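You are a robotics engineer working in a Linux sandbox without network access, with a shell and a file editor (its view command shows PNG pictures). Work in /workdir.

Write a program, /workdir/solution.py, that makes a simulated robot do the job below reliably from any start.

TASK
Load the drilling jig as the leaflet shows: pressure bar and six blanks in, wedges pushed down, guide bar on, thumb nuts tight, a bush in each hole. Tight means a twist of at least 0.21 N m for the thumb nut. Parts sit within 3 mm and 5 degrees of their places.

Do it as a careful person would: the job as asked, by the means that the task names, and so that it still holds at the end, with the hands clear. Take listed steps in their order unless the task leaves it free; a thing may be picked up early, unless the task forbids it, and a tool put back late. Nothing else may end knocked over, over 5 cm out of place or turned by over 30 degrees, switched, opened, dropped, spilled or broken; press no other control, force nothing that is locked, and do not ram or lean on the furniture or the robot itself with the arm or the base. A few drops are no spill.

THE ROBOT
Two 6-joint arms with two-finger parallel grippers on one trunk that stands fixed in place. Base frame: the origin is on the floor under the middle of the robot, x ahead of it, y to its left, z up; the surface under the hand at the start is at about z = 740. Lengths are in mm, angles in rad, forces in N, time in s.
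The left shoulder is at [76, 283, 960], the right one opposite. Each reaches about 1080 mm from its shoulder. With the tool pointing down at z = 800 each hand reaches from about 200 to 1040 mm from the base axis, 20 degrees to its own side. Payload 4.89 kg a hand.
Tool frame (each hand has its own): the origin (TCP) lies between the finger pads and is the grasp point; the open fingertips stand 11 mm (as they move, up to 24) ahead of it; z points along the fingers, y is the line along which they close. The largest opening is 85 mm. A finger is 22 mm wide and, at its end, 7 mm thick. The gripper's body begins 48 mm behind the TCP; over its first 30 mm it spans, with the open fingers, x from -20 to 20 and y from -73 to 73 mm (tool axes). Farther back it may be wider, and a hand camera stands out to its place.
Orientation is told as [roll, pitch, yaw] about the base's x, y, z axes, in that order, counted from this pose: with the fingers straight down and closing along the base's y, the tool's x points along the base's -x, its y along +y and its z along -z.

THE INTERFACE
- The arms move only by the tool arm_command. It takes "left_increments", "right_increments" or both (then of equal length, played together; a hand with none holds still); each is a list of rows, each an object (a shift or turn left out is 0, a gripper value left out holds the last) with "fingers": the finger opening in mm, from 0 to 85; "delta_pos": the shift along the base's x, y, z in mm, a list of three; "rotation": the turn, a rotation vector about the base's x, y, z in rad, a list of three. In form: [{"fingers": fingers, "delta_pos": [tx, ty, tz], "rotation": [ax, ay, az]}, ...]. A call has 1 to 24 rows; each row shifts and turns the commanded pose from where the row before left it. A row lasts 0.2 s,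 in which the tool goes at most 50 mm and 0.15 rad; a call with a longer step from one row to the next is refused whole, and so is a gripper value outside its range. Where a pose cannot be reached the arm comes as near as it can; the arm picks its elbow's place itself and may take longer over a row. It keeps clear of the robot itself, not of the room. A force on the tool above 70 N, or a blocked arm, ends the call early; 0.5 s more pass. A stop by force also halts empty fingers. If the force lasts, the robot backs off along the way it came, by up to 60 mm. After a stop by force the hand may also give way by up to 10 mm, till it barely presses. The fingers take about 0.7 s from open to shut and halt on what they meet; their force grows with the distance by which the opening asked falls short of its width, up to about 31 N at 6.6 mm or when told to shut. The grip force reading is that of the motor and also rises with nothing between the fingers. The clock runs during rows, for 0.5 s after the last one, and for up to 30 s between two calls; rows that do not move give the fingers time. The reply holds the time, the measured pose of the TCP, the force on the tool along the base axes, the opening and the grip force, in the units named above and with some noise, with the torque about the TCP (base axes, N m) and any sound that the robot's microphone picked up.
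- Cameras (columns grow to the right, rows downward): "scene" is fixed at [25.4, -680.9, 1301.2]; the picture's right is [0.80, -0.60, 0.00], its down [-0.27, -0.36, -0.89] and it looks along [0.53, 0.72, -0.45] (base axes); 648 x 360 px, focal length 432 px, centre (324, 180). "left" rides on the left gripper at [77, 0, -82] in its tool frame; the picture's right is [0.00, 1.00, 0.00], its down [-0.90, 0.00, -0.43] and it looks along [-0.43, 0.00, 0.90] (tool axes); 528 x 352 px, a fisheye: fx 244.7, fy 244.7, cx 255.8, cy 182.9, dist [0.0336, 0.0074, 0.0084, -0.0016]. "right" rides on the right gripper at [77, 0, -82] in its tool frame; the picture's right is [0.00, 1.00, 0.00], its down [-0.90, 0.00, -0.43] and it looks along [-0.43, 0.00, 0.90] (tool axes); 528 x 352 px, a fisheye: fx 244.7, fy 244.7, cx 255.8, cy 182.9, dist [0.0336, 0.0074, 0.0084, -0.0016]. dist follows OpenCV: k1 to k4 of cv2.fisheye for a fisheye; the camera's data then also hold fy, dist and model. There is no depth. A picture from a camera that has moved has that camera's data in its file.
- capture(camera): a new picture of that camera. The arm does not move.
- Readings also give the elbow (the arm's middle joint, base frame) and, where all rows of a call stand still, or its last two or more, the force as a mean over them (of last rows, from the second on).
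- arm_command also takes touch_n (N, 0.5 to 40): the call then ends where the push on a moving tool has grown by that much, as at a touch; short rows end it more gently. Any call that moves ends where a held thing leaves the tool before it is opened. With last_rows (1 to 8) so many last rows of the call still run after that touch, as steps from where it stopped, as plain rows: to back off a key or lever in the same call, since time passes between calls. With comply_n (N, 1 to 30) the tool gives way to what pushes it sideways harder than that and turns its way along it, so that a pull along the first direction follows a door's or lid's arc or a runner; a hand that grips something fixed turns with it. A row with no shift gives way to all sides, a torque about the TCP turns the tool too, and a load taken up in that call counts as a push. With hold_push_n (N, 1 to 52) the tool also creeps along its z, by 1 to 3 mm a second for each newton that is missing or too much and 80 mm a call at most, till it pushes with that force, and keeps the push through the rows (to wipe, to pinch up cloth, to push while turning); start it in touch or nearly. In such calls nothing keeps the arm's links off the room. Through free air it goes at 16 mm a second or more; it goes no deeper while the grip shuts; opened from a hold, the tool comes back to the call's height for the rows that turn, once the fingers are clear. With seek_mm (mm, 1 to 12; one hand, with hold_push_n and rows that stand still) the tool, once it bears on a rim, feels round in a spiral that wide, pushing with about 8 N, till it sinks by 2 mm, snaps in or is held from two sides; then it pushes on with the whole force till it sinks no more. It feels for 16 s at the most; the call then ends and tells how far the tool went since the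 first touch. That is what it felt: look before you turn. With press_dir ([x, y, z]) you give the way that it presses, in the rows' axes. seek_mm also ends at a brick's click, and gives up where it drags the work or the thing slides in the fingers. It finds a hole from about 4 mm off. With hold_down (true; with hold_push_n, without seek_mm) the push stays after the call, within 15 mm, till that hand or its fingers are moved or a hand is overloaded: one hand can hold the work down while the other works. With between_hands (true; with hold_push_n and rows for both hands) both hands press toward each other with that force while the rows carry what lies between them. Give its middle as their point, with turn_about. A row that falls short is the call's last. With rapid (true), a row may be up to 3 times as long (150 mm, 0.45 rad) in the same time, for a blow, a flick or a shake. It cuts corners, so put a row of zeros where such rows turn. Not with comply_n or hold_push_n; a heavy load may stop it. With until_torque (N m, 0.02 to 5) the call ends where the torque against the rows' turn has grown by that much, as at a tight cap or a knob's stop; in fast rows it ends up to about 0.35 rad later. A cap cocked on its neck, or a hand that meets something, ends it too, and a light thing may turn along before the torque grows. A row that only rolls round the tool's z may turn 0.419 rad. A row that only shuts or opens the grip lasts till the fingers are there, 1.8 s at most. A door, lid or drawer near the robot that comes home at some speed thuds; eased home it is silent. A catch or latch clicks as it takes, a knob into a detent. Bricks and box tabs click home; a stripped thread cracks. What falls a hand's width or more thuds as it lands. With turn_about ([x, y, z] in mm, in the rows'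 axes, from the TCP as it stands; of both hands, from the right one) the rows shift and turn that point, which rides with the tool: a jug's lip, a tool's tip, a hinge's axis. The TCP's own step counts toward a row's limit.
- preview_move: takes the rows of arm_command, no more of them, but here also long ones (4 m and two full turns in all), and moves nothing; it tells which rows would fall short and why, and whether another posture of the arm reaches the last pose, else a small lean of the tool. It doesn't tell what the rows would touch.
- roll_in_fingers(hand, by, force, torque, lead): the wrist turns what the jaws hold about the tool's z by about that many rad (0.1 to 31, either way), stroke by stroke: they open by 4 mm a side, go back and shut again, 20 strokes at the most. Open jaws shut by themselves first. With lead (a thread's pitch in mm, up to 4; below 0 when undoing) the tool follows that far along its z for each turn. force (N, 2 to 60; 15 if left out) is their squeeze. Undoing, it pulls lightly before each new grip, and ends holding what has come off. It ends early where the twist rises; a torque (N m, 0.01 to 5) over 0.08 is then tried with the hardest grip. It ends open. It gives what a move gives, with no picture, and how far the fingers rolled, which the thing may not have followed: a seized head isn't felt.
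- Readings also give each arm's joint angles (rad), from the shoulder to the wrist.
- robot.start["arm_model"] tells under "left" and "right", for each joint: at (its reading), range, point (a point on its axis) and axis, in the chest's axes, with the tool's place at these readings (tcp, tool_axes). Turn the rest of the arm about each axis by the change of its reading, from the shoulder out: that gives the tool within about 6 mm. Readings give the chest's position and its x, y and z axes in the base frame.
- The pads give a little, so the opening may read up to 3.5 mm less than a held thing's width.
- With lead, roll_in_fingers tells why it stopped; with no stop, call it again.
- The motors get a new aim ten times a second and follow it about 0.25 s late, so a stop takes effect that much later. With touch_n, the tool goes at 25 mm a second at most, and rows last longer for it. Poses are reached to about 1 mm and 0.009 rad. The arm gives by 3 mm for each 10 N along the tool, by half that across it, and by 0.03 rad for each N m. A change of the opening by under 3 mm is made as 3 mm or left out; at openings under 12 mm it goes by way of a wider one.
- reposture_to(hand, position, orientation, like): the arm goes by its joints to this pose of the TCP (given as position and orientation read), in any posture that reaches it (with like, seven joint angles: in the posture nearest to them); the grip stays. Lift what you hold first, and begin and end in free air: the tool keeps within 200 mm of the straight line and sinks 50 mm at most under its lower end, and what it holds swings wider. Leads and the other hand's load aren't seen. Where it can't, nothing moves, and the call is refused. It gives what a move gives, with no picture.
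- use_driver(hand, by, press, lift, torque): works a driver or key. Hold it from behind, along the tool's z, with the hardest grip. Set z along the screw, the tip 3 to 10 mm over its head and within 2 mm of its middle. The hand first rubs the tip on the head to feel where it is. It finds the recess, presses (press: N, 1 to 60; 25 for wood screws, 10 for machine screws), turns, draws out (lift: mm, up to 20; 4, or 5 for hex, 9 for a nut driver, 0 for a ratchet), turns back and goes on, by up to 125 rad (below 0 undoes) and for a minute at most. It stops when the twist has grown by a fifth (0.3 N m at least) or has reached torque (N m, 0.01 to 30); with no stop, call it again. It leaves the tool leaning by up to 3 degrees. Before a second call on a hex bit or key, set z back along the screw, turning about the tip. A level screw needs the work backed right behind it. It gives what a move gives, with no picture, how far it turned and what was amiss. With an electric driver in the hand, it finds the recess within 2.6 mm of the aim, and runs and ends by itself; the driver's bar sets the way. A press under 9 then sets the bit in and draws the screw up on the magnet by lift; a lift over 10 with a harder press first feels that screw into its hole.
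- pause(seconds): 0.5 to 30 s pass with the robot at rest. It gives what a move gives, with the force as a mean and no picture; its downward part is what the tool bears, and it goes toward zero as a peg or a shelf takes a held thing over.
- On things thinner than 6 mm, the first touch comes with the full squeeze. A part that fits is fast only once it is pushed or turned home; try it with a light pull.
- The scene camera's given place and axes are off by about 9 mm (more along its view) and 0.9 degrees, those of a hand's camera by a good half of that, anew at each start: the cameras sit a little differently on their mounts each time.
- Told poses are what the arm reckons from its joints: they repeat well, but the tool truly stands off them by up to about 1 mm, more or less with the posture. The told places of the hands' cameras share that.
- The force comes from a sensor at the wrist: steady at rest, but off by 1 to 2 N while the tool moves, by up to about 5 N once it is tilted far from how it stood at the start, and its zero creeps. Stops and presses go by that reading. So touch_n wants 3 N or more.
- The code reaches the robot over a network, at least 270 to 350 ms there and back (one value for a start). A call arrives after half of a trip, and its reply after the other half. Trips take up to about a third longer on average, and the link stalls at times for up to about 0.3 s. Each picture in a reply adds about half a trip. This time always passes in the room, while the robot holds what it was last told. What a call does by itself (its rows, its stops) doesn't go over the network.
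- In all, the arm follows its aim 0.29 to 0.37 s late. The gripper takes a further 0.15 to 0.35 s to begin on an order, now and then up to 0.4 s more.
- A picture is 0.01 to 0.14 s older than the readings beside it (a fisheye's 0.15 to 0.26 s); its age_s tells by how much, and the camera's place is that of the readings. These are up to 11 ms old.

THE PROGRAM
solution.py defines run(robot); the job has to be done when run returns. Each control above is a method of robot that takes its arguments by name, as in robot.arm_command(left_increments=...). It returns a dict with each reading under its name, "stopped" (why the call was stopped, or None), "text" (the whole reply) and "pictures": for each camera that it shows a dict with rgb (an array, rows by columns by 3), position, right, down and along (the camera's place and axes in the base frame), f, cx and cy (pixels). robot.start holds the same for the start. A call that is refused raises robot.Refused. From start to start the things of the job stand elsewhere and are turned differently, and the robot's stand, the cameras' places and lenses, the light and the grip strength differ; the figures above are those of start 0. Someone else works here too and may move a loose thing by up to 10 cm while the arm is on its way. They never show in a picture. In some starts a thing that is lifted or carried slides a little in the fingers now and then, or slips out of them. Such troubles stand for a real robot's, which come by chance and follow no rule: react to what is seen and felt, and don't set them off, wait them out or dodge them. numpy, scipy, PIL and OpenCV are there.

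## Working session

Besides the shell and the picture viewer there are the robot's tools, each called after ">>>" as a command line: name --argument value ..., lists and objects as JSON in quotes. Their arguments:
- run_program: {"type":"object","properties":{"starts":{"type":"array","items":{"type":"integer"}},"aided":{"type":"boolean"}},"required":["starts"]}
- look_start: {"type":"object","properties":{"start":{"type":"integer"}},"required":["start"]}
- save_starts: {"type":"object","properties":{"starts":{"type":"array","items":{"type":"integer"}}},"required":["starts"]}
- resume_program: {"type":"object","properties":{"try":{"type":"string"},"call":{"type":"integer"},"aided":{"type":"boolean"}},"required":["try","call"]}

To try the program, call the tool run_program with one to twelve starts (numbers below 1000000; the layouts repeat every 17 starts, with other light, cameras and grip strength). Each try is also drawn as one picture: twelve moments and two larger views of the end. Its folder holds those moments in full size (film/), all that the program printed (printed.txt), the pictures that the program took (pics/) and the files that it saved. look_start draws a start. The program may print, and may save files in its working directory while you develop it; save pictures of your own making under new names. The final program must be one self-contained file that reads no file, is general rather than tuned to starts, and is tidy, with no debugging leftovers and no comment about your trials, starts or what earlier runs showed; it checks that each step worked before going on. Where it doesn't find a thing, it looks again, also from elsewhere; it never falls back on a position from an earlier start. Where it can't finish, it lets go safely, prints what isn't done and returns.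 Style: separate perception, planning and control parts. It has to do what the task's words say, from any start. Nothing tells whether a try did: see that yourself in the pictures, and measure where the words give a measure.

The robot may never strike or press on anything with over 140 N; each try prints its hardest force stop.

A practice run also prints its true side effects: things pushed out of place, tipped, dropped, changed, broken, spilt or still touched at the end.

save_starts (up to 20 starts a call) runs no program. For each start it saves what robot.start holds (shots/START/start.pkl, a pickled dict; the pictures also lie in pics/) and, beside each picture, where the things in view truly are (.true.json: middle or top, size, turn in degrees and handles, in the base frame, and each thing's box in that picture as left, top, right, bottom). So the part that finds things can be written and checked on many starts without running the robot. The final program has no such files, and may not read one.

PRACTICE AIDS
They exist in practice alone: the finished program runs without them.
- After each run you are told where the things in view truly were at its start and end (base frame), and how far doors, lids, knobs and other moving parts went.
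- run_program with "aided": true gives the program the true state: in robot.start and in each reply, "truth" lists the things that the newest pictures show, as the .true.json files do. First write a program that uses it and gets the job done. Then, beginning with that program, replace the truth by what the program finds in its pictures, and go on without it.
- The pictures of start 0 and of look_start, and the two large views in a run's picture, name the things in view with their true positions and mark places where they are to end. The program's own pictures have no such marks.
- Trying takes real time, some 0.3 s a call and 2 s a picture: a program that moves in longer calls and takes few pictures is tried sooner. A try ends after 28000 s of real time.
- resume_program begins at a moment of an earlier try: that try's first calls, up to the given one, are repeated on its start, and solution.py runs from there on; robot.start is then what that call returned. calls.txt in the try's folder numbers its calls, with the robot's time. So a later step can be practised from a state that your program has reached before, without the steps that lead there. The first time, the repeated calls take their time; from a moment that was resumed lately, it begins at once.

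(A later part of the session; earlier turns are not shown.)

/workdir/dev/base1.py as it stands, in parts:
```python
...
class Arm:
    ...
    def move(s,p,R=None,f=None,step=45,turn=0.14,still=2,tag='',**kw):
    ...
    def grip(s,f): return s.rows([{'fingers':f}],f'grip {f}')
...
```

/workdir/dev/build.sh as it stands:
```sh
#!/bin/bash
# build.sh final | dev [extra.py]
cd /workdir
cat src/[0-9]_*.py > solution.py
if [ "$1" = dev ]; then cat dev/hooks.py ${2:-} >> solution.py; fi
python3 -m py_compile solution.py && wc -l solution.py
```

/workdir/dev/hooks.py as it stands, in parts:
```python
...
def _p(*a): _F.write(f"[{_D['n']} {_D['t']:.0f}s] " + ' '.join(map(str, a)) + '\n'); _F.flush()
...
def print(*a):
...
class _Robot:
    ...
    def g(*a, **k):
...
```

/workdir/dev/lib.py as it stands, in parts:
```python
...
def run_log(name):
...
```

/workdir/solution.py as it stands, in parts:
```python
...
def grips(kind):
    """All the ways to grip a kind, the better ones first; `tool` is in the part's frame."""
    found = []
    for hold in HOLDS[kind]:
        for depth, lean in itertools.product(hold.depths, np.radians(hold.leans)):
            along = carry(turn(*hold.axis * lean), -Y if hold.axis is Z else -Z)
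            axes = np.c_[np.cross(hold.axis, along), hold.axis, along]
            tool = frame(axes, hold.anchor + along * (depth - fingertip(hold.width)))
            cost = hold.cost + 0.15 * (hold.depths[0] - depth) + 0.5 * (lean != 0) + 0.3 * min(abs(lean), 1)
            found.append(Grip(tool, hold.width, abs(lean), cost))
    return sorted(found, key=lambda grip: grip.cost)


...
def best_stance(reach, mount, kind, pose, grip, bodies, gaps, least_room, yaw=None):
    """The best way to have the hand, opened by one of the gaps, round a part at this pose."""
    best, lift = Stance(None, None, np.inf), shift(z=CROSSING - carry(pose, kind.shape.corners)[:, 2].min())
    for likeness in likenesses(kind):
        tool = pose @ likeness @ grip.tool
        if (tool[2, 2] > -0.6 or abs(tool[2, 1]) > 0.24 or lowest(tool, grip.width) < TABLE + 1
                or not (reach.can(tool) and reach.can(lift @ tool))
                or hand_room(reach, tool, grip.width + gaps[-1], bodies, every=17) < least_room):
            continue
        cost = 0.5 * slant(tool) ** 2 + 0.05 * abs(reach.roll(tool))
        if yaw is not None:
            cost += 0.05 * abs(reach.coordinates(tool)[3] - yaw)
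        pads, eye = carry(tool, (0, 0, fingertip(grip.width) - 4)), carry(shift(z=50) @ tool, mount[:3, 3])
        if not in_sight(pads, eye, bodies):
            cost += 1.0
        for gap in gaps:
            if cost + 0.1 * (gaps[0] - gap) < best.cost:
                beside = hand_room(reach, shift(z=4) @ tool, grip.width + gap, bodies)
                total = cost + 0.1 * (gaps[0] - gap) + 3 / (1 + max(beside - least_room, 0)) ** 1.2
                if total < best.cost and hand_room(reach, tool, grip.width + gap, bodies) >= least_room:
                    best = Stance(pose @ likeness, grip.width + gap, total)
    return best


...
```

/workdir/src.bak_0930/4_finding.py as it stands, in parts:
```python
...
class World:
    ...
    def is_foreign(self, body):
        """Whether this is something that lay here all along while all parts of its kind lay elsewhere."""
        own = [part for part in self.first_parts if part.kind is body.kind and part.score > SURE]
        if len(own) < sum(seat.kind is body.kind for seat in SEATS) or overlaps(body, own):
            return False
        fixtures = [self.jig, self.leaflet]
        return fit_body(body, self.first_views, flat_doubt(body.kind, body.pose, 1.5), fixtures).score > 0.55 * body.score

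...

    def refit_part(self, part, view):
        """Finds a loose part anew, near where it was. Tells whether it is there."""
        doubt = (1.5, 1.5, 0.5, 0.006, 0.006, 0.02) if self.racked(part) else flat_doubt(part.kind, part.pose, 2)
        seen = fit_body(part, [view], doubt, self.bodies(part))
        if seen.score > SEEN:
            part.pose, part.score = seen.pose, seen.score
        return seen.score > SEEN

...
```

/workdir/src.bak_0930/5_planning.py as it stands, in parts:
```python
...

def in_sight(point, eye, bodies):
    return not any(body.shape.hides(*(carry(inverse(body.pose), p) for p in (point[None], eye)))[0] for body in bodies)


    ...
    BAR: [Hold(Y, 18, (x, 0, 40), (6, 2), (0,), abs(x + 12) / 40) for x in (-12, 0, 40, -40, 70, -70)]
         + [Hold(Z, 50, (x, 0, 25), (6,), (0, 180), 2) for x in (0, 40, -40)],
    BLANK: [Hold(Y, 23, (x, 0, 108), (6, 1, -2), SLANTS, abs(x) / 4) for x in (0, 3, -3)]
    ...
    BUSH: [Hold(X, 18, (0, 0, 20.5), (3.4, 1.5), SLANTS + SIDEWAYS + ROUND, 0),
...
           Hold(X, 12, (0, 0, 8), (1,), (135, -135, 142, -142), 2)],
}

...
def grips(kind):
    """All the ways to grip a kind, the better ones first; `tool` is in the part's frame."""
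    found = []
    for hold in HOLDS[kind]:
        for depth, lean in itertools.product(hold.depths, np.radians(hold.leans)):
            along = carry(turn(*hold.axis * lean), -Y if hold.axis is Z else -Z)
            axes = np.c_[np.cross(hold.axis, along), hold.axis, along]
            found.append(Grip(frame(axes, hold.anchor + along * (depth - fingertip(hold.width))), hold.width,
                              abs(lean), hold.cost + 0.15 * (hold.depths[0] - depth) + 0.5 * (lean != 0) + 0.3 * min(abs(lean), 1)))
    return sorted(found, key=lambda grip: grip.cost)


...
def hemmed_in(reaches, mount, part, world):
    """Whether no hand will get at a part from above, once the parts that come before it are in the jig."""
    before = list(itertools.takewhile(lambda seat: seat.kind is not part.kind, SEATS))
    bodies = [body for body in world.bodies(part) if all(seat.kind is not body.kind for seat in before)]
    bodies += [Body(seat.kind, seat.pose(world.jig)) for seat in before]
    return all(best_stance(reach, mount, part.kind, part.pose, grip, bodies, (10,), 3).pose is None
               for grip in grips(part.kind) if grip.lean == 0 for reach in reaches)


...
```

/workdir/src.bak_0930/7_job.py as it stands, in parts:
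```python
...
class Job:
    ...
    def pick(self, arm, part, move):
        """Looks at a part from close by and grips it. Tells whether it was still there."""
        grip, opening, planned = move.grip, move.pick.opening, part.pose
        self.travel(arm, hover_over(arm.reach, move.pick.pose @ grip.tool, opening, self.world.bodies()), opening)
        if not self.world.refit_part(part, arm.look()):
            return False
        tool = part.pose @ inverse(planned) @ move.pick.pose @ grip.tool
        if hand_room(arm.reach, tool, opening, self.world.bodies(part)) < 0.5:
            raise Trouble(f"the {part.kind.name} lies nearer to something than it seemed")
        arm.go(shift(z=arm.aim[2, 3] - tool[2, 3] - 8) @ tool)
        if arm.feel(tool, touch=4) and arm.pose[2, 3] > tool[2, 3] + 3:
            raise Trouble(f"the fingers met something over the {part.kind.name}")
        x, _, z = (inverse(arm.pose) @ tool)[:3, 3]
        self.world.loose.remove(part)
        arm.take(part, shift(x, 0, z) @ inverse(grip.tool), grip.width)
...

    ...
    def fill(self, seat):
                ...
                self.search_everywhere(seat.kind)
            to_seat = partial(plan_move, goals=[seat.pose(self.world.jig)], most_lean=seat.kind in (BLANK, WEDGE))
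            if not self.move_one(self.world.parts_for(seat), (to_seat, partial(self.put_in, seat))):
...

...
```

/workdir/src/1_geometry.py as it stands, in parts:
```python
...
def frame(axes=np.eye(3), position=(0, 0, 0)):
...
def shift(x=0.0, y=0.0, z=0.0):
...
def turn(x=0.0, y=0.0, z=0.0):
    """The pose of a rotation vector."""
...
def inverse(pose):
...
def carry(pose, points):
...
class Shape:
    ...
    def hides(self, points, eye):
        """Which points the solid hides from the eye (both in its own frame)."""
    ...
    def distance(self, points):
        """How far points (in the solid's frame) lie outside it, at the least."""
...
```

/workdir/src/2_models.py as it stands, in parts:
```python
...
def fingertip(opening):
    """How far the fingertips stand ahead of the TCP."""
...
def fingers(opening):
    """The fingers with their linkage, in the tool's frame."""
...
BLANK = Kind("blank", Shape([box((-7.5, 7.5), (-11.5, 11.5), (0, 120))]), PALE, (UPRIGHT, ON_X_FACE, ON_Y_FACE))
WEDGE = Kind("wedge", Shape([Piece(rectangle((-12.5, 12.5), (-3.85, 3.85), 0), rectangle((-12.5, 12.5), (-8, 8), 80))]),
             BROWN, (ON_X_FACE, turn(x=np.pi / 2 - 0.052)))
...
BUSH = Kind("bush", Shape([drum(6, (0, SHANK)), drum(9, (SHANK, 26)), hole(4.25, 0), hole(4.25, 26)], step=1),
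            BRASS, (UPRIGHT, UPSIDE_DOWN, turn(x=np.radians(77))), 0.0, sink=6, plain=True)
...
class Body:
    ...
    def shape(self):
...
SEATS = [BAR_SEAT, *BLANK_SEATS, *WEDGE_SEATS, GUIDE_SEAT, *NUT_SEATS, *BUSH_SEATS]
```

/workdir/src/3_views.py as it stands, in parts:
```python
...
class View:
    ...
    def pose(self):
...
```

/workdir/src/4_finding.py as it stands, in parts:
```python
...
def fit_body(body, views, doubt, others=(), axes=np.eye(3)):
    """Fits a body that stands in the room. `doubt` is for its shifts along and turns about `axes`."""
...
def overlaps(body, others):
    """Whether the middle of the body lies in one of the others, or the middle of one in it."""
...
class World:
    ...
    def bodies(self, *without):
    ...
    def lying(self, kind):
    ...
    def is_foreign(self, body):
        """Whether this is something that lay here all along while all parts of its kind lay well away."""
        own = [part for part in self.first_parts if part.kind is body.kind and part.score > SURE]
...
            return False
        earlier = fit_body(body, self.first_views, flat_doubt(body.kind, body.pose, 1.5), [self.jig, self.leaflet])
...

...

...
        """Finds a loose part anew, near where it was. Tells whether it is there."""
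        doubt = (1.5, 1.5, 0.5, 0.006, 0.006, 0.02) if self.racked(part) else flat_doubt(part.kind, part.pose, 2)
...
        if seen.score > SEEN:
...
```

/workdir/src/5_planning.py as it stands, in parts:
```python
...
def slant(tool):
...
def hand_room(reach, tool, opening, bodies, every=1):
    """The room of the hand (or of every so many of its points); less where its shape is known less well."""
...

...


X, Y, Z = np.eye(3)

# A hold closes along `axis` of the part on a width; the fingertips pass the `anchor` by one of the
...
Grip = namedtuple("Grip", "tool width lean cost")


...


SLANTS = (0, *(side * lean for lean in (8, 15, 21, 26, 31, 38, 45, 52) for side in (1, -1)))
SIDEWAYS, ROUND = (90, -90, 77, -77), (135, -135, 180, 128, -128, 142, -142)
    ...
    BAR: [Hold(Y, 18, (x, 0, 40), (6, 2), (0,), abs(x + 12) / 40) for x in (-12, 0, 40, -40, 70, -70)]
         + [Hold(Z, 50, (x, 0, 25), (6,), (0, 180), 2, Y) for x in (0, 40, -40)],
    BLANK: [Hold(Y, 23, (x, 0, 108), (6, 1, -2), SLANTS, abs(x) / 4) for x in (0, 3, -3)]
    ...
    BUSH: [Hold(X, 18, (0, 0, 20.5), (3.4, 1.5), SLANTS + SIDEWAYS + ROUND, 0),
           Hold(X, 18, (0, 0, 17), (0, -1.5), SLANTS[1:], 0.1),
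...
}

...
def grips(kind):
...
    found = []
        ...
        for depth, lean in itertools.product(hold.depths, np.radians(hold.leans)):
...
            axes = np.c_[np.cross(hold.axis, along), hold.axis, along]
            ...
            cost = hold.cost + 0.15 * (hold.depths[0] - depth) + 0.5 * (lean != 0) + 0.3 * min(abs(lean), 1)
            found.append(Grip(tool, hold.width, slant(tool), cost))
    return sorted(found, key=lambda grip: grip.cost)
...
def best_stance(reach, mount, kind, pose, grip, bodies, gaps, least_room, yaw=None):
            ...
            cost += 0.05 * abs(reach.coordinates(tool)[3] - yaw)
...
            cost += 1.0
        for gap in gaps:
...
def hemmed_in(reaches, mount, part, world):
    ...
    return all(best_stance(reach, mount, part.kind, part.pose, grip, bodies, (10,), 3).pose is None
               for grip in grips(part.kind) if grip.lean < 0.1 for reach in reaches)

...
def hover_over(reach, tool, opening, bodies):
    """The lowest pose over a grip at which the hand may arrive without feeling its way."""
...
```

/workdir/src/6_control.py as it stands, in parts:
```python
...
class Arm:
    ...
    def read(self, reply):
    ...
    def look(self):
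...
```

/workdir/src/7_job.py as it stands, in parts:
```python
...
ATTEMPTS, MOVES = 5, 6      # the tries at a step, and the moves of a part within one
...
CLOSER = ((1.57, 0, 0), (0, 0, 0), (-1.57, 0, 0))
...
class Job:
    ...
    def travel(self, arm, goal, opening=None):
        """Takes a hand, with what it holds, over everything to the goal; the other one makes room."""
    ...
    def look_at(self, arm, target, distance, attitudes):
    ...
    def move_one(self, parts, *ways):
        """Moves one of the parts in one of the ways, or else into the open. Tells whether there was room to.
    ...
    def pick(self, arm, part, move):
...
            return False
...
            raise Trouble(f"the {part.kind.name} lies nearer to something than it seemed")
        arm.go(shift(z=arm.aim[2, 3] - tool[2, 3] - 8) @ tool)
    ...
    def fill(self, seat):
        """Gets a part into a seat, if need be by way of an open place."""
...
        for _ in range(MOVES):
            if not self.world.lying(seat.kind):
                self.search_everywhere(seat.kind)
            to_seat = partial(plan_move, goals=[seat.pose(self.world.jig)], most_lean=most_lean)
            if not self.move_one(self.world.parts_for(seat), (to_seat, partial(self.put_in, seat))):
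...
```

```bash
cd /workdir; python3 - <<'EOF'
def sub(f,a,b):
    s=open(f).read(); assert s.count(a)==1,(f,a,s.count(a)); open(f,'w').write(s.replace(a,b))
P='src/5_planning.py'
sub(P,'''# A hold closes along `axis` of the part on a width; the fingertips pass the `anchor` by one of the
# `depths`; the tool comes from the part's top and is leant round the axis by one of the `leans` (degrees).
Hold = namedtuple("Hold", "axis width anchor depths leans cost")
Grip = namedtuple("Grip", "tool width lean cost")

X, Y, Z = np.eye(3)
''','''X, Y, Z = np.eye(3)

# A hold closes along `axis` of the part on a width; the fingertips pass the `anchor` by one of the
# `depths`; the tool comes from the part's `side` and is leant round the axis by one of the `leans` (degrees).
Hold = namedtuple("Hold", "axis width anchor depths leans cost side", defaults=[Z])
# A grip has the tool at a pose in the part's frame, leaning by some angle from the part's own axis.
Grip = namedtuple("Grip", "tool width lean cost")


def askew_holds(shape):
    """Holds on a round part that lies on its side, for where the hand has no room to stand square to it."""
    for angle in np.arange(16) * np.pi / 8:
        across, _, axis = turn(y=angle)[:3, :3].T
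        extent = shape.corners @ axis
        ends = np.array([shape.corners[np.abs(extent - end) < 0.3].mean(0) for end in (extent.min(), extent.max())])
        for offset in (0, 6, -6):
            if np.abs((ends - ends.mean(0)) @ across - offset).max() < 9.5:
                yield Hold(axis, np.ptp(extent), ends.mean(0) + offset * across, (2, 0), (0, 20, -20),
                           2 + 0.5 * abs(np.sin(2 * angle)) + abs(offset) / 20, Y)


''')
sub(P,'''[Hold(Z, 50, (x, 0, 25), (6,), (0, 180), 2) for x''','''[Hold(Z, 50, (x, 0, 25), (6,), (0, 180), 2, Y) for x''')
sub(P,'''           Hold(X, 18, (0, 0, 17), (0, -1.5), SLANTS[1:], 0.1), Hold(Z, 26, (0, 0, 13), (3, 0), (0, 180), 2),
           Hold(X, 12, (0, 0, 8), (1,), (135, -135, 142, -142), 2)],
''','''           Hold(X, 18, (0, 0, 17), (0, -1.5), SLANTS[1:], 0.1),
           Hold(X, 12, (0, 0, 8), (1,), (135, -135, 142, -142), 2), *askew_holds(BUSH.shape)],
''')
sub(P,'''"""All the ways to grip a kind, the better ones first; `tool` is in the part's frame."""''','''"""All the ways to grip a kind, the better ones first."""''')
sub(P,'''along = carry(turn(*hold.axis * lean), -Y if hold.axis is Z else -Z)''','''along = carry(turn(*hold.axis * lean), -hold.side)''')
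sub(P,'''Grip(tool, hold.width, abs(lean), cost)''','''Grip(tool, hold.width, slant(tool), cost)''')
sub(P,'''if grip.lean == 0 for reach''','''if grip.lean < 0.1 for reach''')
sub(P,'''        pads, eye = carry(tool, (0, 0, fingertip(grip.width) - 4)), carry(shift(z=50) @ tool, mount[:3, 3])
        if not in_sight(pads, eye, bodies):
''','''        if not in_sight(tool, grip.width, shift(z=50) @ tool @ mount, bodies):
''')
sub(P,'''def in_sight(point, eye, bodies):
    return not any(body.shape.hides(*(carry(inverse(body.pose), p) for p in (point[None], eye)))[0] for body in bodies)
''','''def in_sight(tool, opening, camera, bodies):
    """Whether a camera at that pose sees the place that lies between the fingertips at this pose of the tool."""
    ends = carry(tool, [(0, 0, fingertip(opening) - 4)]), camera[:3, 3]
    return not any(body.shape.hides(*(carry(inverse(body.pose), end) for end in ends))[0] for body in bodies)
''')
J='src/7_job.py'
sub(J,'''        grip, opening, planned = move.grip, move.pick.opening, part.pose
        self.travel(arm, hover_over(arm.reach, move.pick.pose @ grip.tool, opening, self.world.bodies()), opening)
        if not self.world.refit_part(part, arm.look()):
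            return False
        tool = part.pose @ inverse(planned) @ move.pick.pose @ grip.tool
        if hand_room(arm.reach, tool, opening, self.world.bodies(part)) < 0.5:
''','''        grip, opening, planned, others = move.grip, move.pick.opening, part.pose, self.world.bodies(part)
        tool = move.pick.pose @ grip.tool
        hover = hover_over(arm.reach, tool, opening, self.world.bodies())
        hidden = not in_sight(tool, grip.width, hover @ arm.camera.mount, others)
        views = self.look_at(arm, part.middle, 200, CLOSER) if hidden else []
        self.travel(arm, hover, opening)
        if not self.world.refit_part(part, views + [arm.look()]):
            return False
        tool = part.pose @ inverse(planned) @ tool
        if hand_room(arm.reach, tool, opening, others) < 0.5:
''')
sub(J,'''"""Looks at a part from close by and grips it. Tells whether it was still there."""''','''"""Looks at a part from close by, if need be from other sides, and grips it. Tells whether it was there."""''')
sub(J,'''        for _ in range(MOVES):
            if not self.world.lying(seat.kind):''','''        most_lean = 1.0 if seat.kind in (BLANK, WEDGE) else 0.1
        for _ in range(MOVES):
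            if not self.world.lying(seat.kind):''')
sub(J,'most_lean=seat.kind in (BLANK, WEDGE))','most_lean=most_lean)')
F='src/4_finding.py'
sub(F,'''    def refit_part(self, part, view):''','''    def refit_part(self, part, views):''')
sub(F,'''seen = fit_body(part, [view], doubt, self.bodies(part))''','''seen = fit_body(part, views, doubt, self.bodies(part))''')
sub(F,'''        if len(own) < sum(seat.kind is body.kind for seat in SEATS) or overlaps(body, own):
''','''        points = carry(body.pose, body.shape.cloud)
        if (len(own) < sum(seat.kind is body.kind for seat in SEATS)
                or any(part.distance(points).min() < 30 for part in own)):
''')
sub(F,'''while all parts of its kind lay elsewhere."""''','''while all parts of its kind lay well away."""''')
EOF
export OMP_NUM_THREADS=1 OPENBLAS_NUM_THREADS=1; python3 - <<'EOF'
exec(open('/workdir/dev/lib.py').read())
print(len(grips(BUSH)))
for h in askew_holds(BUSH.shape): print(h.axis,round(h.width,1),h.anchor,round(h.cost,2))
EOF
time (python3 dev/cover.py 0 150 & python3 dev/cover.py 150 300; wait); python3 - <<'EOF'
import pickle,numpy as np
O=pickle.load(open('/tmp/cover0.pkl','rb'))+pickle.load(open('/tmp/cover150.pkl','rb'))
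for name,f in (('behind',lambda p:p[1]>40 and abs(p[0])<170),('front',lambda p:p[1]<-68 and abs(p[0])<170),('ends',lambda p:abs(p[0])>=170)):
    print(name,[(lo,sum(s),len(s)) for lo,hi in ((2,10),(10,20),(20,35),(35,200)) for s in [[o[1] for o in O if f(o[2]) and lo<=o[3]<hi]]])
EOF
```

```text
284
[0. 0. 1.] 26.0 [-0. -0. 13.] 2.0
[0. 0. 1.] 26.0 [ 6. -0. 13.] 2.3
[0. 0. 1.] 26.0 [-6. -0. 13.] 2.3
[0.38 0.   0.92] 29.7 [ 1.44  0.   13.  ] 2.35
[0.38 0.   0.92] 29.7 [ 6.98  0.   10.7 ] 2.65
[0.38 0.   0.92] 29.7 [-4.11  0.   15.3 ] 2.65
[0.71 0.   0.71] 28.9 [ 1.59  0.   13.  ] 2.5
[0.92 0.   0.38] 23.7 [ 1.49  0.   13.  ] 2.35
[1. 0. 0.] 17.8 [ 0.    0.   20.75] 2.0
[1. 0. 0.] 17.8 [ 0.    0.   14.75] 2.3
[1. 0. 0.] 17.8 [-0.    0.   26.75] 2.3
[ 0.92  0.   -0.38] 23.7 [-1.49  0.   13.  ] 2.35
[ 0.71  0.   -0.71] 28.9 [-1.59  0.   13.  ] 2.5
[ 0.38  0.   -0.92] 29.7 [-1.44  0.   13.  ] 2.35
[ 0.38  0.   -0.92] 29.7 [-6.98  0.   10.7 ] 2.65
[ 0.38  0.   -0.92] 29.7 [ 4.11  0.   15.3 ] 2.65
[ 0.  0. -1.] 26.0 [-0. -0. 13.] 2.0
[ 0.  0. -1.] 26.0 [-6. -0. 13.] 2.3
[ 0.  0. -1.] 26.0 [ 6. -0. 13.] 2.3
[-0.38  0.   -0.92] 29.7 [ 1.44  0.   13.  ] 2.35
[-0.38  0.   -0.92] 29.7 [-4.11  0.   15.3 ] 2.65
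[-0.38  0.   -0.92] 29.7 [ 6.98  0.   10.7 ] 2.65
[-0.71  0.   -0.71] 28.9 [ 1.59  0.   13.  ] 2.5
[-0.92  0.   -0.38] 23.7 [ 1.49  0.   13.  ] 2.35
[-1.  0. -0.] 17.8 [ 0.    0.   20.75] 2.0
[-1.  0. -0.] 17.8 [-0.    0.   26.75] 2.3
[-1.  0. -0.] 17.8 [ 0.    0.   14.75] 2.3
[-0.92  0.    0.38] 23.7 [-1.49  0.   13.  ] 2.35
[-0.71  0.    0.71] 28.9 [-1.59  0.   13.  ] 2.5
[-0.38  0.    0.92] 29.7 [-1.44  0.   13.  ] 2.35
[-0.38  0.    0.92] 29.7 [ 4.11  0.   15.3 ] 2.65
[-0.38  0.    0.92] 29.7 [-6.98  0.   10.7 ] 2.65
behind [(2, 9, 16), (10, 25, 26), (20, 42, 42), (35, 16, 16)]
front [(2, 15, 15), (10, 13, 13), (20, 26, 26), (35, 23, 23)]
ends [(2, 20, 21), (10, 26, 26), (20, 53, 53), (35, 23, 23)]
real	0m26.029s
user	0m49.392s
sys	0m0.128s
```

```bash
cd /workdir; tail -5 runs/049_start55/calls.txt | cut -c1-100; grep -n capture runs/049_start55/calls.txt | tail -2 | cut -c1-80; cat dev/ex55.py; grep -E "^\[(4[0-9]|5[0-9]) " runs/049_start42/log.txt | cut -c1-160 | tail -12; python3 - <<'EOF'
exec(open('/workdir/dev/lib.py').read())
L=run_log('049_start55'); n=max(L); print(n,len(L[n]['state']['seated']),[b[0] for b in L[n]['state']['loose']])
L=run_log('049_start42'); print([k for k in L if 38<k<60])
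EOF
```

```text
347 1153.3 s arm_command
348 1155.8 s arm_command
349 1156.0 s capture
350 1170.4 s arm_command
351 1172.1 s arm_command
344:344 1146.5 s capture
349:349 1156.0 s capture
def _exp(self):
    arm, world, seat = self.right, self.world, BUSH_SEATS[4]
    if not self.sits(arm, seat):
        self.search_near(arm, seat.kind, world.seated.pop(seat).middle)
_steps = Job.steps
Job.steps = lambda self: [('exp', partial(_exp, self)), ('f', partial(self.fill, BUSH_SEATS[4])), *_steps(self)[-2:]]
[50 132s] found bush 0.63[553. -35.]z0
[50 132s]    fit3 bush 0.00 d[0. 0. 0.] r[-0. -0. -0.] err[ 86.8 140.5 145.9] tilt77
[50 132s]    fit3 bush 0.00 d[0. 0. 0.] r[-0. -0. -0.] err[ 86.8 140.5 149.9] tilt77
[50 132s]    fit3 bush 0.00 d[0. 0. 0.] r[-0. -0. -0.] err[ 86.8 140.5 153.9] tilt77
[50 132s]    fit3 bush 0.00 d[0. 0. 0.] r[-0. -0. -0.] err[ 86.8 140.5 157.9] tilt77
[50 132s]    in seat []
[50 132s]    foreign False [553.  -34.9 748.7]
[50 132s] PLAN bush  right put_aside from [553.  -34.9 748.7] cost 0.8 0.2 0.1 yaw 0>-0 slant 0>0 open 32 28
[52 138s]    fit1 bush 0.67 d[0.1 0.2 0. ] r[0.  0.6 0.1] err[1.1 0.3 0.7] tilt77
[54 143s]    feel False rest[-0.4 -0.4  0.1] rot[-0.1 -0.1 -0.2] F[ 0.3 -0.1  0.3] w31.9
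[56 147s]    feel False rest[-0.3 -0.5 -0.3] rot[-0.1 -0.1 -0.2] F[ 0.7 -0.2 -0.6] w17.7
[59 154s]    held bush 0.45 w17.7 F[ 0.1 -0.2  0. ] T[3. 0. 1.]  err[ 0.8 -0.1  1. ] tilt77
349 17 ['bush']
[39, 41, 43, 46, 48, 50, 52, 59]
```

```bash
cd /workdir; cat > dev/ex_last.py <<'EOF'
_steps = Job.steps
Job.steps = lambda self: [*[('f', partial(self.fill, s)) for s in SEATS if s not in self.world.seated], _steps(self)[-1]]
EOF
python3 dev/resume.py 049_start55 349 dev/ex_last.py
```

```text
1907 solution.py
```

>>> resume_program --try "runs/049_start55" --call 349 --aided true

```text
start 55: the program ran to its end; ended at 1313 s after 64 calls; force stops 0; side effects: none; picture: runs/050_start55/film.png
truly, at the start (base frame, mm): pressure bar middle [437.0, -106.0, 765.0], turned 178.0 degrees; guide bar middle [628.0, -240.0, 748.0], turned 0.0 degrees; slat blank middle [430.0, 261.0, 806.0], turned -85.0 degrees; slat blank middle [478.0, 264.0, 806.0], turned -85.0 degrees; slat blank middle [526.0, 268.0, 806.0], turned -85.0 degrees; slat blank middle [574.0, 272.0, 806.0], turned -85.0 degrees; slat blank middle [530.0, 213.0, 806.0], turned -85.0 degrees; slat blank middle [578.0, 216.0, 806.0], turned -85.0 degrees; clamping wedge middle [435.0, 205.0, 786.0], turned -85.0 degrees; clamping wedge middle [482.0, 209.0, 786.0], turned -85.0 degrees; drill bush middle [888.0, -325.0, 753.0], turned -24.0 degrees; drill bush middle [776.0, -189.0, 753.0], turned 153.0 degrees; drill bush middle [733.0, -149.0, 753.0], turned 138.0 degrees; drill bush middle [570.0, -404.0, 753.0], turned 79.0 degrees; drill bush middle [716.0, -22.0, 753.0], turned 136.0 degrees; drill bush middle [343.0, -254.0, 753.0], turned -73.0 degrees
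truly, at the end (base frame, mm): pressure bar middle [617.0, -30.0, 785.0], turned -90.0 degrees; guide bar middle [638.0, -30.0, 888.0], turned 90.0 degrees; slat blank middle [638.0, -115.0, 820.0], turned -90.0 degrees; slat blank middle [638.0, -81.0, 820.0], turned -90.0 degrees; slat blank middle [638.0, -13.0, 820.0], turned -90.0 degrees; slat blank middle [638.0, 55.0, 820.0], turned -90.0 degrees; slat blank middle [638.0, 21.0, 820.0], turned -90.0 degrees; slat blank middle [638.0, -47.0, 820.0], turned -90.0 degrees; clamping wedge middle [603.0, 20.0, 806.0], turned -90.0 degrees; clamping wedge middle [603.0, -82.0, 806.0], turned -90.0 degrees; drill bush middle [639.0, -82.0, 894.0], turned 26.0 degrees; drill bush middle [639.0, -47.0, 894.0], turned 178.0 degrees; drill bush middle [639.0, 55.0, 894.0], turned 38.0 degrees; drill bush middle [638.0, -14.0, 894.0], turned 136.0 degrees; drill bush middle [639.0, -116.0, 894.0], turned 42.0 degrees; drill bush middle [638.0, 21.0, 894.0], turned -33.0 degrees
413 end; cpu 14 seated 18
```

```bash
cd /workdir; grep -vE "fit3 bush 0.0|jig 0" runs/050_start55/log.txt | cut -c1-190 | head -40
cat > dev/ex_askew.py <<'EOF'
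_all = grips(BUSH); _grips = grips; _only = [None]
def grips(kind): return _only[0] if kind is BUSH and _only[0] else _grips(kind)
def _exp(self, angle, lean, depth_cost):
    axis = carry(turn(y=np.radians(angle)), Z)
    _only[0] = [g for g in _all if g.cost >= 2 and np.allclose(g.tool[:3, 1], axis, atol=1e-3) and (abs(g.tool[1, 2]) < .99) == lean][depth_cost:]
    for _ in range(2):
        parts = [p for p in self.world.lying(BUSH) if not p.upright]
        checked = all(p.checked for p in parts)
        _p('EXP', angle, lean, len(_only[0]), [(p.middle, p.pose[:3, 2]) for p in parts])
        self.move_one(parts)
        if checked: break
def _once(self, *a):
    done = []
    def step():
        if not done: done.append(1); _exp(self, *a)
    return step
Job.steps = lambda self: [('e', _once(self, *a)) for a in ((22.5, False, 0), (45, False, 0), (67.5, False, 0), (112.5, True, 0), (135, True, 0), (157.5, False, 1), (0, False, 1), (180, True, 0), (225, False, 1), (292.5, False, 1), (337.5, True, 1), (315, True, 1))]
EOF
python3 dev/resume.py 049_start42 52 dev/ex_askew.py
```

```text
[355 1168s] found bush 0.59[ 712. -106.]z0
[355 1168s]    in seat []
[355 1168s]    foreign False [ 711.7 -106.   748.7]
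[355 1168s] PLAN bush  right put_aside from [ 711.7 -106.   748.7] cost 2.6 0.4 0.1 yaw 4>-0 slant 32>13 open 40.02 36.02
[357 1180s]    fit1 bush 0.62 d[0.1 0.2 0. ] r[0.  0.1 0. ] err[-0.1  0.2 -0.3] tilt90
[359 1185s]    feel False rest[-1.   0.2 -0.1] rot[-0.1 -0.1 -0.1] F[-1.2 -2.  -0.4] w40.0
[361 1189s]    feel False rest[-1.   0.1  0.1] rot[-0.1 -0.1 -0.1] F[-1.4 -2.4 -1.4] w26.4
[364 1194s]    held bush 0.50 w26.4 F[-0.6 -0.4 -0.3] T[10. -5. -1.]  err[0.3 0.3 0.6] tilt84
[366 1200s]    feel True rest[-0.8  0.4  2. ] rot[-0.1  0.2 -0.1] F[-1.1 -0.8  1.1] w26.4
[374 1217s] found bush 0.63[ 667. -482.]z0
[374 1217s]    in seat []
[374 1217s]    foreign False [ 667.4 -481.7  748.7]
[374 1217s] PLAN bush  right put_aside from [ 667.4 -481.7  748.7] cost 0.8 0.3 0.5 yaw -88>-80 slant 25>52 open 32 28
[376 1222s]    fit1 bush 0.63 d[-0.2 -0.   0. ] r[ 0.  -0.3 -0.1] err[ 0.1 -0.7  0.7] tilt77
[378 1227s]    feel False rest[-0.1  0.2 -0. ] rot[ 0.  -0.2  0.1] F[0.1 3.  1.8] w32.4
[380 1231s]    feel False rest[-0.6  0.3  0.3] rot[ 0.  -0.2  0.1] F[0.2 3.  0.7] w17.6
[383 1237s]    held bush 0.76 w17.6 F[-1.3 -4.6 -2.3] T[ 68.  -7. -23.] SLID d[1.7 0.  0. ] r[0. 0. 0.] err[1.  0.9 1. ] tilt1
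[385 1243s]    feel True rest[0.5 0.  5. ] rot[-0.2 -0.1  0.2] F[-1.7 -4.5 -2.2] w17.6
[387 1247s] PLAN bush 85 right seat from [ 670. -480.  753.] cost 0.0 0.1 0.4 yaw -20>-50 slant 0>0 open 32 28
[389 1252s]    fit1 bush 0.76 d[ 0.5 -0.7  0. ] r[0. 0. 0.] err[0.5 0.3 0. ] tilt0
[391 1256s]    feel False rest[ 0.4 -0.3  0.1] rot[-0.1  0.   0. ] F[-0.7  0.7  0.5] w31.6
[393 1260s]    feel False rest[-0.1 -0.1  0.7] rot[-0.1  0.   0. ] F[-0.1  0.9 -0.7] w18.0
[396 1267s]    held bush 0.44 w17.6 F[-0.5  1.   0.6] T[-8. -3. -2.]  err[0.5 0.3 0.8] tilt0
[396 1267s]    fit1 guide bar 0.90 d[-0.3 -0.3 -0.1] r[-0.  0. -0.] err[ 0.3 -0.6 -0.4] tilt0
[398 1271s]    feel True rest[-0.2  0.  14.1] rot[ 0.1 -0.2  0.2] F[ 0.5  1.4 -2. ] w17.6
[399 1276s]    rub [ 638.1 -115.6  891. ] 141.3 F[-0.7  1.   3.3] T[-6. -2. -7.]
[400 1282s]    rub [ 638.6 -115.6  881.6] 101.3 F[-0.7  0.6  2. ] T[-3. -7. -1.]
[401 1283s]    feel True rest[-0.1  0.   4.4] rot[0. 0. 0.] F[-0.6  0.8  1.2] w17.6
[404 1287s]    fit1 guide bar 0.96 d[-0.2  0.  -0.2] r[-0.  0. -0.] err[ 0.1 -0.6 -0.6] tilt0
[404 1287s]    fit1 bush 0.84 d[0.1 0.  1.6] r[-0. -0.  0.] err[-0.7  0.4  0.5] tilt0
[411 1304s]    fit3 pressure bar 0.85 d[-0.1  0.5  0. ] r[-0.9  0.1  0.1] err[ 0.3 -0.2 -0.9] tilt1
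[411 1304s]    fit3 blank 0.73 d[ 1.1  0.5 -0. ] r[-0.1 -0.1  0. ] err[-0.1 -0.1 -1. ] tilt0
[411 1304s]    fit3 blank 0.67 d[ 1.1  0.6 -0. ] r[-0.2 -0.   0. ] err[-0.1 -0.  -1. ] tilt0
[411 1304s]    fit3 blank 0.71 d[ 0.9  0.7 -0. ] r[-0.1 -0.2 -0.1] err[-0.4  0.1 -1. ] tilt0
[411 1304s]    fit3 blank 0.72 d[ 0.9  0.3 -0. ] r[-0.2  0.1  0. ] err[-0.4 -0.3 -1. ] tilt0
[411 1304s]    fit3 blank 0.74 d[ 0.6  0.4 -0. ] r[-0.2 -0.2 -0. ] err[-0.7 -0.2 -1. ] tilt0
[411 1304s]    fit3 blank 0.76 d[ 0.9  0.4 -0. ] r[-0.1 -0.1 -0. ] err[-0.5 -0.2 -1. ] tilt0
[411 1304s]    fit3 wedge 0.48 d[-0.6 -0.1  0.3] r[0.3 0.2 0. ] err[-0.9  0.2 -1.8] tilt2
[411 1304s]    fit3 wedge 0.45 d[-0.8 -0.   0. ] r[ 0.3 -0.1 -0. ] err[-1.3  0.3 -1.7] tilt3
[411 1304s]    fit3 guide bar 0.77 d[0.3 0.3 0.5] r[-0.3 -0.   0.1] err[ 0.4 -0.3 -0.1] tilt0
1922 solution.py
```

>>> resume_program --try "runs/049_start42" --call 52 --aided true

```text
start 42: the program ran to its end; ended at 164 s after 9 calls; force stops 0; side effects: none; picture: runs/051_start42/film.png
truly, at the start (base frame, mm): pressure bar middle [493.0, 74.0, 765.0], turned -84.0 degrees; guide bar middle [608.0, -205.0, 748.0], turned 0.0 degrees; slat blank middle [475.0, 343.0, 806.0], turned -109.0 degrees; slat blank middle [520.0, 327.0, 806.0], turned -109.0 degrees; slat blank middle [566.0, 311.0, 806.0], turned -109.0 degrees; slat blank middle [611.0, 295.0, 806.0], turned -109.0 degrees; slat blank middle [547.0, 258.0, 806.0], turned -109.0 degrees; slat blank middle [592.0, 242.0, 806.0], turned -109.0 degrees; clamping wedge middle [457.0, 290.0, 786.0], turned -109.0 degrees; clamping wedge middle [502.0, 274.0, 786.0], turned -109.0 degrees; drill bush middle [481.0, -397.0, 753.0], turned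 8.0 degrees; drill bush middle [626.0, -383.0, 753.0], turned 105.0 degrees; drill bush middle [396.0, -50.0, 753.0], turned 44.0 degrees; drill bush middle [552.0, -35.0, 748.0], turned 82.0 degrees; drill bush middle [528.0, -93.0, 753.0], turned -49.0 degrees; drill bush middle [369.0, -288.0, 753.0], turned 119.0 degrees
truly, at the end (base frame, mm): pressure bar middle [493.0, 74.0, 765.0], turned -84.0 degrees; guide bar middle [608.0, -205.0, 748.0], turned 0.0 degrees; slat blank middle [475.0, 343.0, 806.0], turned -109.0 degrees; slat blank middle [520.0, 327.0, 806.0], turned -109.0 degrees; slat blank middle [566.0, 311.0, 806.0], turned -109.0 degrees; slat blank middle [611.0, 295.0, 806.0], turned -109.0 degrees; slat blank middle [547.0, 258.0, 806.0], turned -109.0 degrees; slat blank middle [592.0, 242.0, 806.0], turned -109.0 degrees; clamping wedge middle [457.0, 290.0, 786.0], turned -109.0 degrees; clamping wedge middle [502.0, 274.0, 786.0], turned -109.0 degrees; drill bush middle [481.0, -397.0, 753.0], turned 8.0 degrees; drill bush middle [626.0, -383.0, 753.0], turned 105.0 degrees; drill bush middle [396.0, -50.0, 753.0], turned 44.0 degrees; drill bush middle [552.0, -35.0, 748.0], turned 82.0 degrees; drill bush middle [528.0, -93.0, 753.0], turned -49.0 degrees; drill bush middle [369.0, -288.0, 753.0], turned 119.0 degrees
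61 end; cpu 4 seated 0
```

```bash
cd /workdir; grep -vE "fit3 bush 0.0|jig 0" runs/051_start42/log.txt | cut -c1-170 | head -24
```

```text
[52 0s] EXP 22.5 False 6 [(array([553. , -34.9, 748.7]), array([-1. , -0. ,  0.2]))]
[59 155s] found bush 0.63[553. -35.]z0
[59 155s]    in seat []
[59 155s]    foreign False [553.  -34.9 748.7]
[59 155s] EXP 22.5 False 6 [(array([553. , -34.9, 748.7]), array([-1. , -0. ,  0.2]))]
[59 155s] NOPLAN [('bush', array([553. , -34.9, 748.7]))]
[59 155s] EXP 45 False 2 [(array([553. , -34.9, 748.7]), array([-1. , -0. ,  0.2]))]
[59 155s] NOPLAN [('bush', array([553. , -34.9, 748.7]))]
[59 155s] EXP 67.5 False 2 [(array([553. , -34.9, 748.7]), array([-1. , -0. ,  0.2]))]
[59 155s] NOPLAN [('bush', array([553. , -34.9, 748.7]))]
[59 155s] EXP 112.5 True 4 [(array([553. , -34.9, 748.7]), array([-1. , -0. ,  0.2]))]
[59 155s] NOPLAN [('bush', array([553. , -34.9, 748.7]))]
[59 155s] EXP 135 True 4 [(array([553. , -34.9, 748.7]), array([-1. , -0. ,  0.2]))]
[59 155s] NOPLAN [('bush', array([553. , -34.9, 748.7]))]
[59 155s] EXP 157.5 False 5 [(array([553. , -34.9, 748.7]), array([-1. , -0. ,  0.2]))]
[59 155s] NOPLAN [('bush', array([553. , -34.9, 748.7]))]
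[59 155s] EXP 0 False 5 [(array([553. , -34.9, 748.7]), array([-1. , -0. ,  0.2]))]
[59 155s] NOPLAN [('bush', array([553. , -34.9, 748.7]))]
[59 155s] EXP 180 True 12 [(array([553. , -34.9, 748.7]), array([-1. , -0. ,  0.2]))]
[59 155s] NOPLAN [('bush', array([553. , -34.9, 748.7]))]
[59 155s] EXP 225 False 1 [(array([553. , -34.9, 748.7]), array([-1. , -0. ,  0.2]))]
[59 155s] NOPLAN [('bush', array([553. , -34.9, 748.7]))]
[59 155s] EXP 292.5 False 1 [(array([553. , -34.9, 748.7]), array([-1. , -0. ,  0.2]))]
[59 155s] NOPLAN [('bush', array([553. , -34.9, 748.7]))]
```

```bash
cd /workdir; python3 - <<'EOF'
s=open('dev/ex_askew.py').read()
s=s.replace("[depth_cost:]\n","[depth_cost:] if angle is not None else [g for g in _all if abs(g.lean - 1.45) < .2 and g.cost < 1]\n").replace("np.radians(angle)","np.radians(angle or 0)").replace("in ((22.5,","in ((None, False, 0), (22.5,")
open('dev/ex_askew.py','w').write(s)
EOF
python3 dev/resume.py 049_start42 52 dev/ex_askew.py
```

```text
1922 solution.py
```

>>> resume_program --try "runs/049_start42" --call 52 --aided true

```text
start 42: the program ran to its end; ended at 497 s after 155 calls; force stops 0; side effects: none; picture: runs/052_start42/film.png
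truly, at the start (base frame, mm): pressure bar middle [493.0, 74.0, 765.0], turned -84.0 degrees; guide bar middle [608.0, -205.0, 748.0], turned 0.0 degrees; slat blank middle [475.0, 343.0, 806.0], turned -109.0 degrees; slat blank middle [520.0, 327.0, 806.0], turned -109.0 degrees; slat blank middle [566.0, 311.0, 806.0], turned -109.0 degrees; slat blank middle [611.0, 295.0, 806.0], turned -109.0 degrees; slat blank middle [547.0, 258.0, 806.0], turned -109.0 degrees; slat blank middle [592.0, 242.0, 806.0], turned -109.0 degrees; clamping wedge middle [457.0, 290.0, 786.0], turned -109.0 degrees; clamping wedge middle [502.0, 274.0, 786.0], turned -109.0 degrees; drill bush middle [481.0, -397.0, 753.0], turned 8.0 degrees; drill bush middle [626.0, -383.0, 753.0], turned 105.0 degrees; drill bush middle [396.0, -50.0, 753.0], turned 44.0 degrees; drill bush middle [552.0, -35.0, 748.0], turned 82.0 degrees; drill bush middle [528.0, -93.0, 753.0], turned -49.0 degrees; drill bush middle [369.0, -288.0, 753.0], turned 119.0 degrees
truly, at the end (base frame, mm): pressure bar middle [493.0, 74.0, 765.0], turned -84.0 degrees; guide bar middle [608.0, -205.0, 748.0], turned 0.0 degrees; slat blank middle [475.0, 343.0, 806.0], turned -109.0 degrees; slat blank middle [520.0, 327.0, 806.0], turned -109.0 degrees; slat blank middle [566.0, 311.0, 806.0], turned -109.0 degrees; slat blank middle [611.0, 295.0, 806.0], turned -109.0 degrees; slat blank middle [547.0, 258.0, 806.0], turned -109.0 degrees; slat blank middle [592.0, 242.0, 806.0], turned -109.0 degrees; clamping wedge middle [457.0, 290.0, 786.0], turned -109.0 degrees; clamping wedge middle [502.0, 274.0, 786.0], turned -109.0 degrees; drill bush middle [481.0, -397.0, 753.0], turned 8.0 degrees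; drill bush middle [626.0, -383.0, 753.0], turned 105.0 degrees; drill bush middle [396.0, -50.0, 753.0], turned 44.0 degrees; drill bush middle [580.0, -489.0, 748.0], turned 40.0 degrees; drill bush middle [528.0, -93.0, 753.0], turned -49.0 degrees; drill bush middle [369.0, -288.0, 753.0], turned 119.0 degrees
103 trouble: the right hand does not hold the bush as it should
117 trouble: the right hand does not hold the bush as it should
169 trouble: the right hand does not hold the bush as it should
183 trouble: the right hand does not hold the bush as it should
197 trouble: the right hand does not hold the bush as it should
207 end; cpu 18 seated 0
```

```bash
cd /workdir; grep -E "EXP|PLAN|PRINT|held|!|found" runs/052_start42/log.txt | sed -e 's/array//g' -e 's/F\[[^]]*\] T\[[^]]*\]//' | cut -c1-150 | uniq | head -75
```

```text
[52 0s] EXP None False 4 [(([553. , -34.9, 748.7]), ([-1. , -0. ,  0.2]))]
[59 154s] found bush 0.62[553. -35.]z0
[59 154s] EXP None False 4 [(([553. , -34.8, 748.7]), ([-1. , -0. ,  0.2]))]
[59 154s] PLAN bush  right put_aside from [553.  -34.8 748.7] cost 0.8 0.2 0.1 yaw 1>-0 slant 0>0 open 32 28
[68 176s]    held bush 0.57 w17.7   err[0.2 0.5 0.8] tilt77
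[72 187s] EXP 22.5 False 6 [(([ 570. , -480. ,  751.7]), ([-1. ,  0. ,  0.2]))]
[78 200s] found bush 0.66[ 570. -480.]z0
[78 200s] EXP 22.5 False 6 [(([ 570.5, -479.9,  748.7]), ([-1. ,  0. ,  0.2]))]
[78 200s] PLAN bush  right put_aside from [ 570.5 -479.9  748.7] cost 2.4 0.2 0.2 yaw 112>112 slant 13>13 open 43.71201068356236 39.71201068356236
[88 222s]    held bush 0.55 w28.7   err[ 0.1 -0.1 -0.1] tilt78
[92 232s] EXP 45 False 2 [(([ 570. , -480. ,  751.7]), ([-1. ,  0. ,  0.2]))]
[98 244s] found bush 0.65[ 571. -479.]z0
[98 244s] EXP 45 False 2 [(([ 570.9, -478.9,  748.7]), ([-1. , -0. ,  0.2]))]
[98 244s] NOPLAN [('bush', ([ 570.9, -478.9,  748.7]))]
[98 244s] EXP 67.5 False 2 [(([ 570.9, -478.9,  748.7]), ([-1. , -0. ,  0.2]))]
[98 244s] NOPLAN [('bush', ([ 570.9, -478.9,  748.7]))]
[98 244s] EXP 112.5 True 4 [(([ 570.9, -478.9,  748.7]), ([-1. , -0. ,  0.2]))]
[98 244s] PLAN bush  right put_aside from [ 570.9 -478.9  748.7] cost 3.0 0.2 0.2 yaw -154>-66 slant 6>6 open 37.68940346704363 33.68940346704363
[103 255s] PRINT trouble: the right hand does not hold the bush as it should
[112 277s] found bush 0.81[ 627. -383.]z1 0.64[ 569. -479.]z0 0.62[ 481. -396.]z1
[112 277s] EXP 135 True 4 [(([ 569.1, -478.6,  748.7]), ([-0.9, -0.4,  0.2]))]
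[112 277s] PLAN bush  right put_aside from [ 569.1 -478.6  748.7] cost 3.1 0.2 0.2 yaw -113>-89 slant 4>4 open 42.9006370805999 38.9006370805999
[117 288s] PRINT trouble: the right hand does not hold the bush as it should
[126 309s] found bush 0.78[ 626. -382.]z1 0.63[ 569. -476.]z0 0.57[ 481. -396.]z1
[126 309s] EXP 157.5 False 5 [(([ 569.1, -475.8,  748.7]), ([-0.3, -0.9,  0.2]))]
[126 309s] PLAN bush  right put_aside from [ 569.1 -475.8  748.7] cost 2.7 0.1 0.1 yaw -42>-23 slant 13>13 open 43.71201068356236 39.71201068356236
[135 328s]    held bush 0.46 w28.7   err[-0.7  0.8  0.8] tilt77
[139 338s] EXP 0 False 5 [(([ 570. , -480. ,  751.7]), ([ 0. , -1. ,  0.2]))]
[145 352s] found bush 0.64[ 571. -479.]z0
[145 352s] EXP 0 False 5 [(([ 570.5, -479.3,  748.7]), ([-0. , -1. ,  0.2]))]
[145 352s] NOPLAN [('bush', ([ 570.5, -479.3,  748.7]))]
[145 352s] EXP 180 True 12 [(([ 570.5, -479.3,  748.7]), ([-0. , -1. ,  0.2]))]
[145 352s] PLAN bush  right put_aside from [ 570.5 -479.3  748.7] cost 2.6 0.1 0.1 yaw -0>-0 slant 13>13 open 40.02 36.02
[154 370s]    held bush 0.45 w26.1   err[-1.4  0.3  0.6] tilt77
[158 382s] EXP 225 False 1 [(([ 570. , -480. ,  751.7]), ([ 0. , -1. ,  0.2]))]
[164 394s] found bush 0.65[ 572. -479.]z0
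[164 394s] EXP 225 False 1 [(([ 571.7, -479.2,  748.7]), ([-0. , -1. ,  0.2]))]
[164 394s] PLAN bush  right put_aside from [ 571.7 -479.2  748.7] cost 2.8 0.2 0.2 yaw 44>-0 slant 13>13 open 42.90063708059991 38.90063708059991
[169 408s] PRINT trouble: the right hand does not hold the bush as it should
[177 424s] found bush 0.80[ 627. -382.]z1 0.63[ 583. -490.]z0 0.63[ 481. -396.]z1
[177 424s] EXP 292.5 False 1 [(([ 582.5, -489.9,  748.7]), ([-0.5, -0.8,  0.2]))]
[177 424s] PLAN bush  right put_aside from [ 582.5 -489.9  748.7] cost 2.7 0.2 0.2 yaw 83>68 slant 13>13 open 37.68940346704364 33.68940346704364
[183 440s] PRINT trouble: the right hand does not hold the bush as it should
[191 456s] found bush 0.78[ 627. -382.]z1 0.63[ 581. -490.]z0 0.60[ 481. -396.]z1
[191 456s] EXP 337.5 True 11 [(([ 580.5, -489.5,  748.7]), ([-0.1, -1. ,  0.2]))]
[191 456s] NOPLAN [('bush', ([ 580.5, -489.5,  748.7]))]
[191 456s] EXP 315 True 3 [(([ 580.5, -489.5,  748.7]), ([-0.1, -1. ,  0.2]))]
[191 456s] PLAN bush  right put_aside from [ 580.5 -489.5  748.7] cost 3.1 0.2 0.2 yaw 128>3 slant 4>6 open 42.90063708059991 38.90063708059991
[197 473s] PRINT trouble: the right hand does not hold the bush as it should
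[205 489s] found bush 0.78[ 627. -382.]z1 0.62[ 481. -396.]z1 0.59[ 580. -488.]z0
[207 496s] PRINT end; cpu 18 seated 0
```

```bash
cd /workdir; python3 - <<'EOF'
def sub(f,a,b):
    s=open(f).read(); assert s.count(a)==1,(f,a,s.count(a)); open(f,'w').write(s.replace(a,b))
P='src/5_planning.py'
sub(P,'''        for offset in (0, 6, -6):
            if np.abs((ends - ends.mean(0)) @ across - offset).max() < 9.5:
                yield Hold(axis, np.ptp(extent), ends.mean(0) + offset * across, (2, 0), (0, 20, -20),
                           2 + 0.5 * abs(np.sin(2 * angle)) + abs(offset) / 20, Y)
''','''        for anchor in (ends.mean(0) + offset * across for offset in (0, 6, -6)):
            off_middle = np.abs((ends - anchor) @ across).max()
            if off_middle < 9.5:
                yield Hold(axis, np.ptp(extent), anchor, (2, 0), (0, 20, -20), 2 + off_middle / 6, Y)
''')
sub(P,'''    """Holds on a round part that lies on its side, for where the hand has no room to stand square to it."""
''','''    """Holds on a round part that lies on its side, for where the hand has no room to stand square to it.

    Each either holds the part or turns it square to the fingers.
    """
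''')
EOF
dev/build.sh dev
```

```text
1905 solution.py
```

>>> run_program --starts '[44,50,100,101,102,103,104,105,106,107,108,109]' --aided true

```text
start 44: the simulator could not run this start; take another

start 50: the simulator could not run this start; take another

start 100: the simulator could not run this start; take another

start 101: the simulator could not run this start; take another

start 102: the simulator could not run this start; take another

start 103: the simulator could not run this start; take another

start 104: the simulator could not run this start; take another

start 105: the simulator could not run this start; take another

start 106: the simulator could not run this start; take another

start 107: the simulator could not run this start; take another

start 108: the simulator could not run this start; take another

start 109: the simulator could not run this start; take another
```

```bash
cd /workdir; ls -dt runs/* | head -5; ls runs | tail -3; df -h /workdir /tmp | cat; free -m; ps aux --sort=-%cpu | head -5 | cut -c1-160; du -sh runs; python3 -c "
import ast; s=open('solution.py').read(); ast.parse(s); print(len(s),'bytes, parses')"; diff <(cat src/[0-9]_*.py dev/hooks.py) solution.py && echo same
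```

```text
runs/053_start106
runs/053_start107
runs/053_start104
runs/053_start44
runs/053_start101
053_start109
053_start44
053_start50
Filesystem      Size  Used Avail Use% Mounted on
/dev/vda        252G  3.4G   78G   5% /
/dev/vda        252G  3.4G   78G   5% /
               total        used        free      shared  buff/cache   available
Mem:            3984         292        3780          13          71        3692
Swap:              0           0           0
USER       PID %CPU %MEM    VSZ   RSS TTY      STAT START   TIME COMMAND
root         1  0.3  0.3  66336 14288 ?        S<Ll  2026   2:55 /process_api --firecracker-init --addr 0.0.0.0:2024 --max-ws-buffer-size 32768 --block-local-co
root     11941  0.1  0.0      0     0 ?        I    11:25   0:00 [kdamond.0]
root        51  0.0  0.0      0     0 ?        S     2026   0:41 [kswapd0]
1.9G	runs
95516 bytes, parses
same
```

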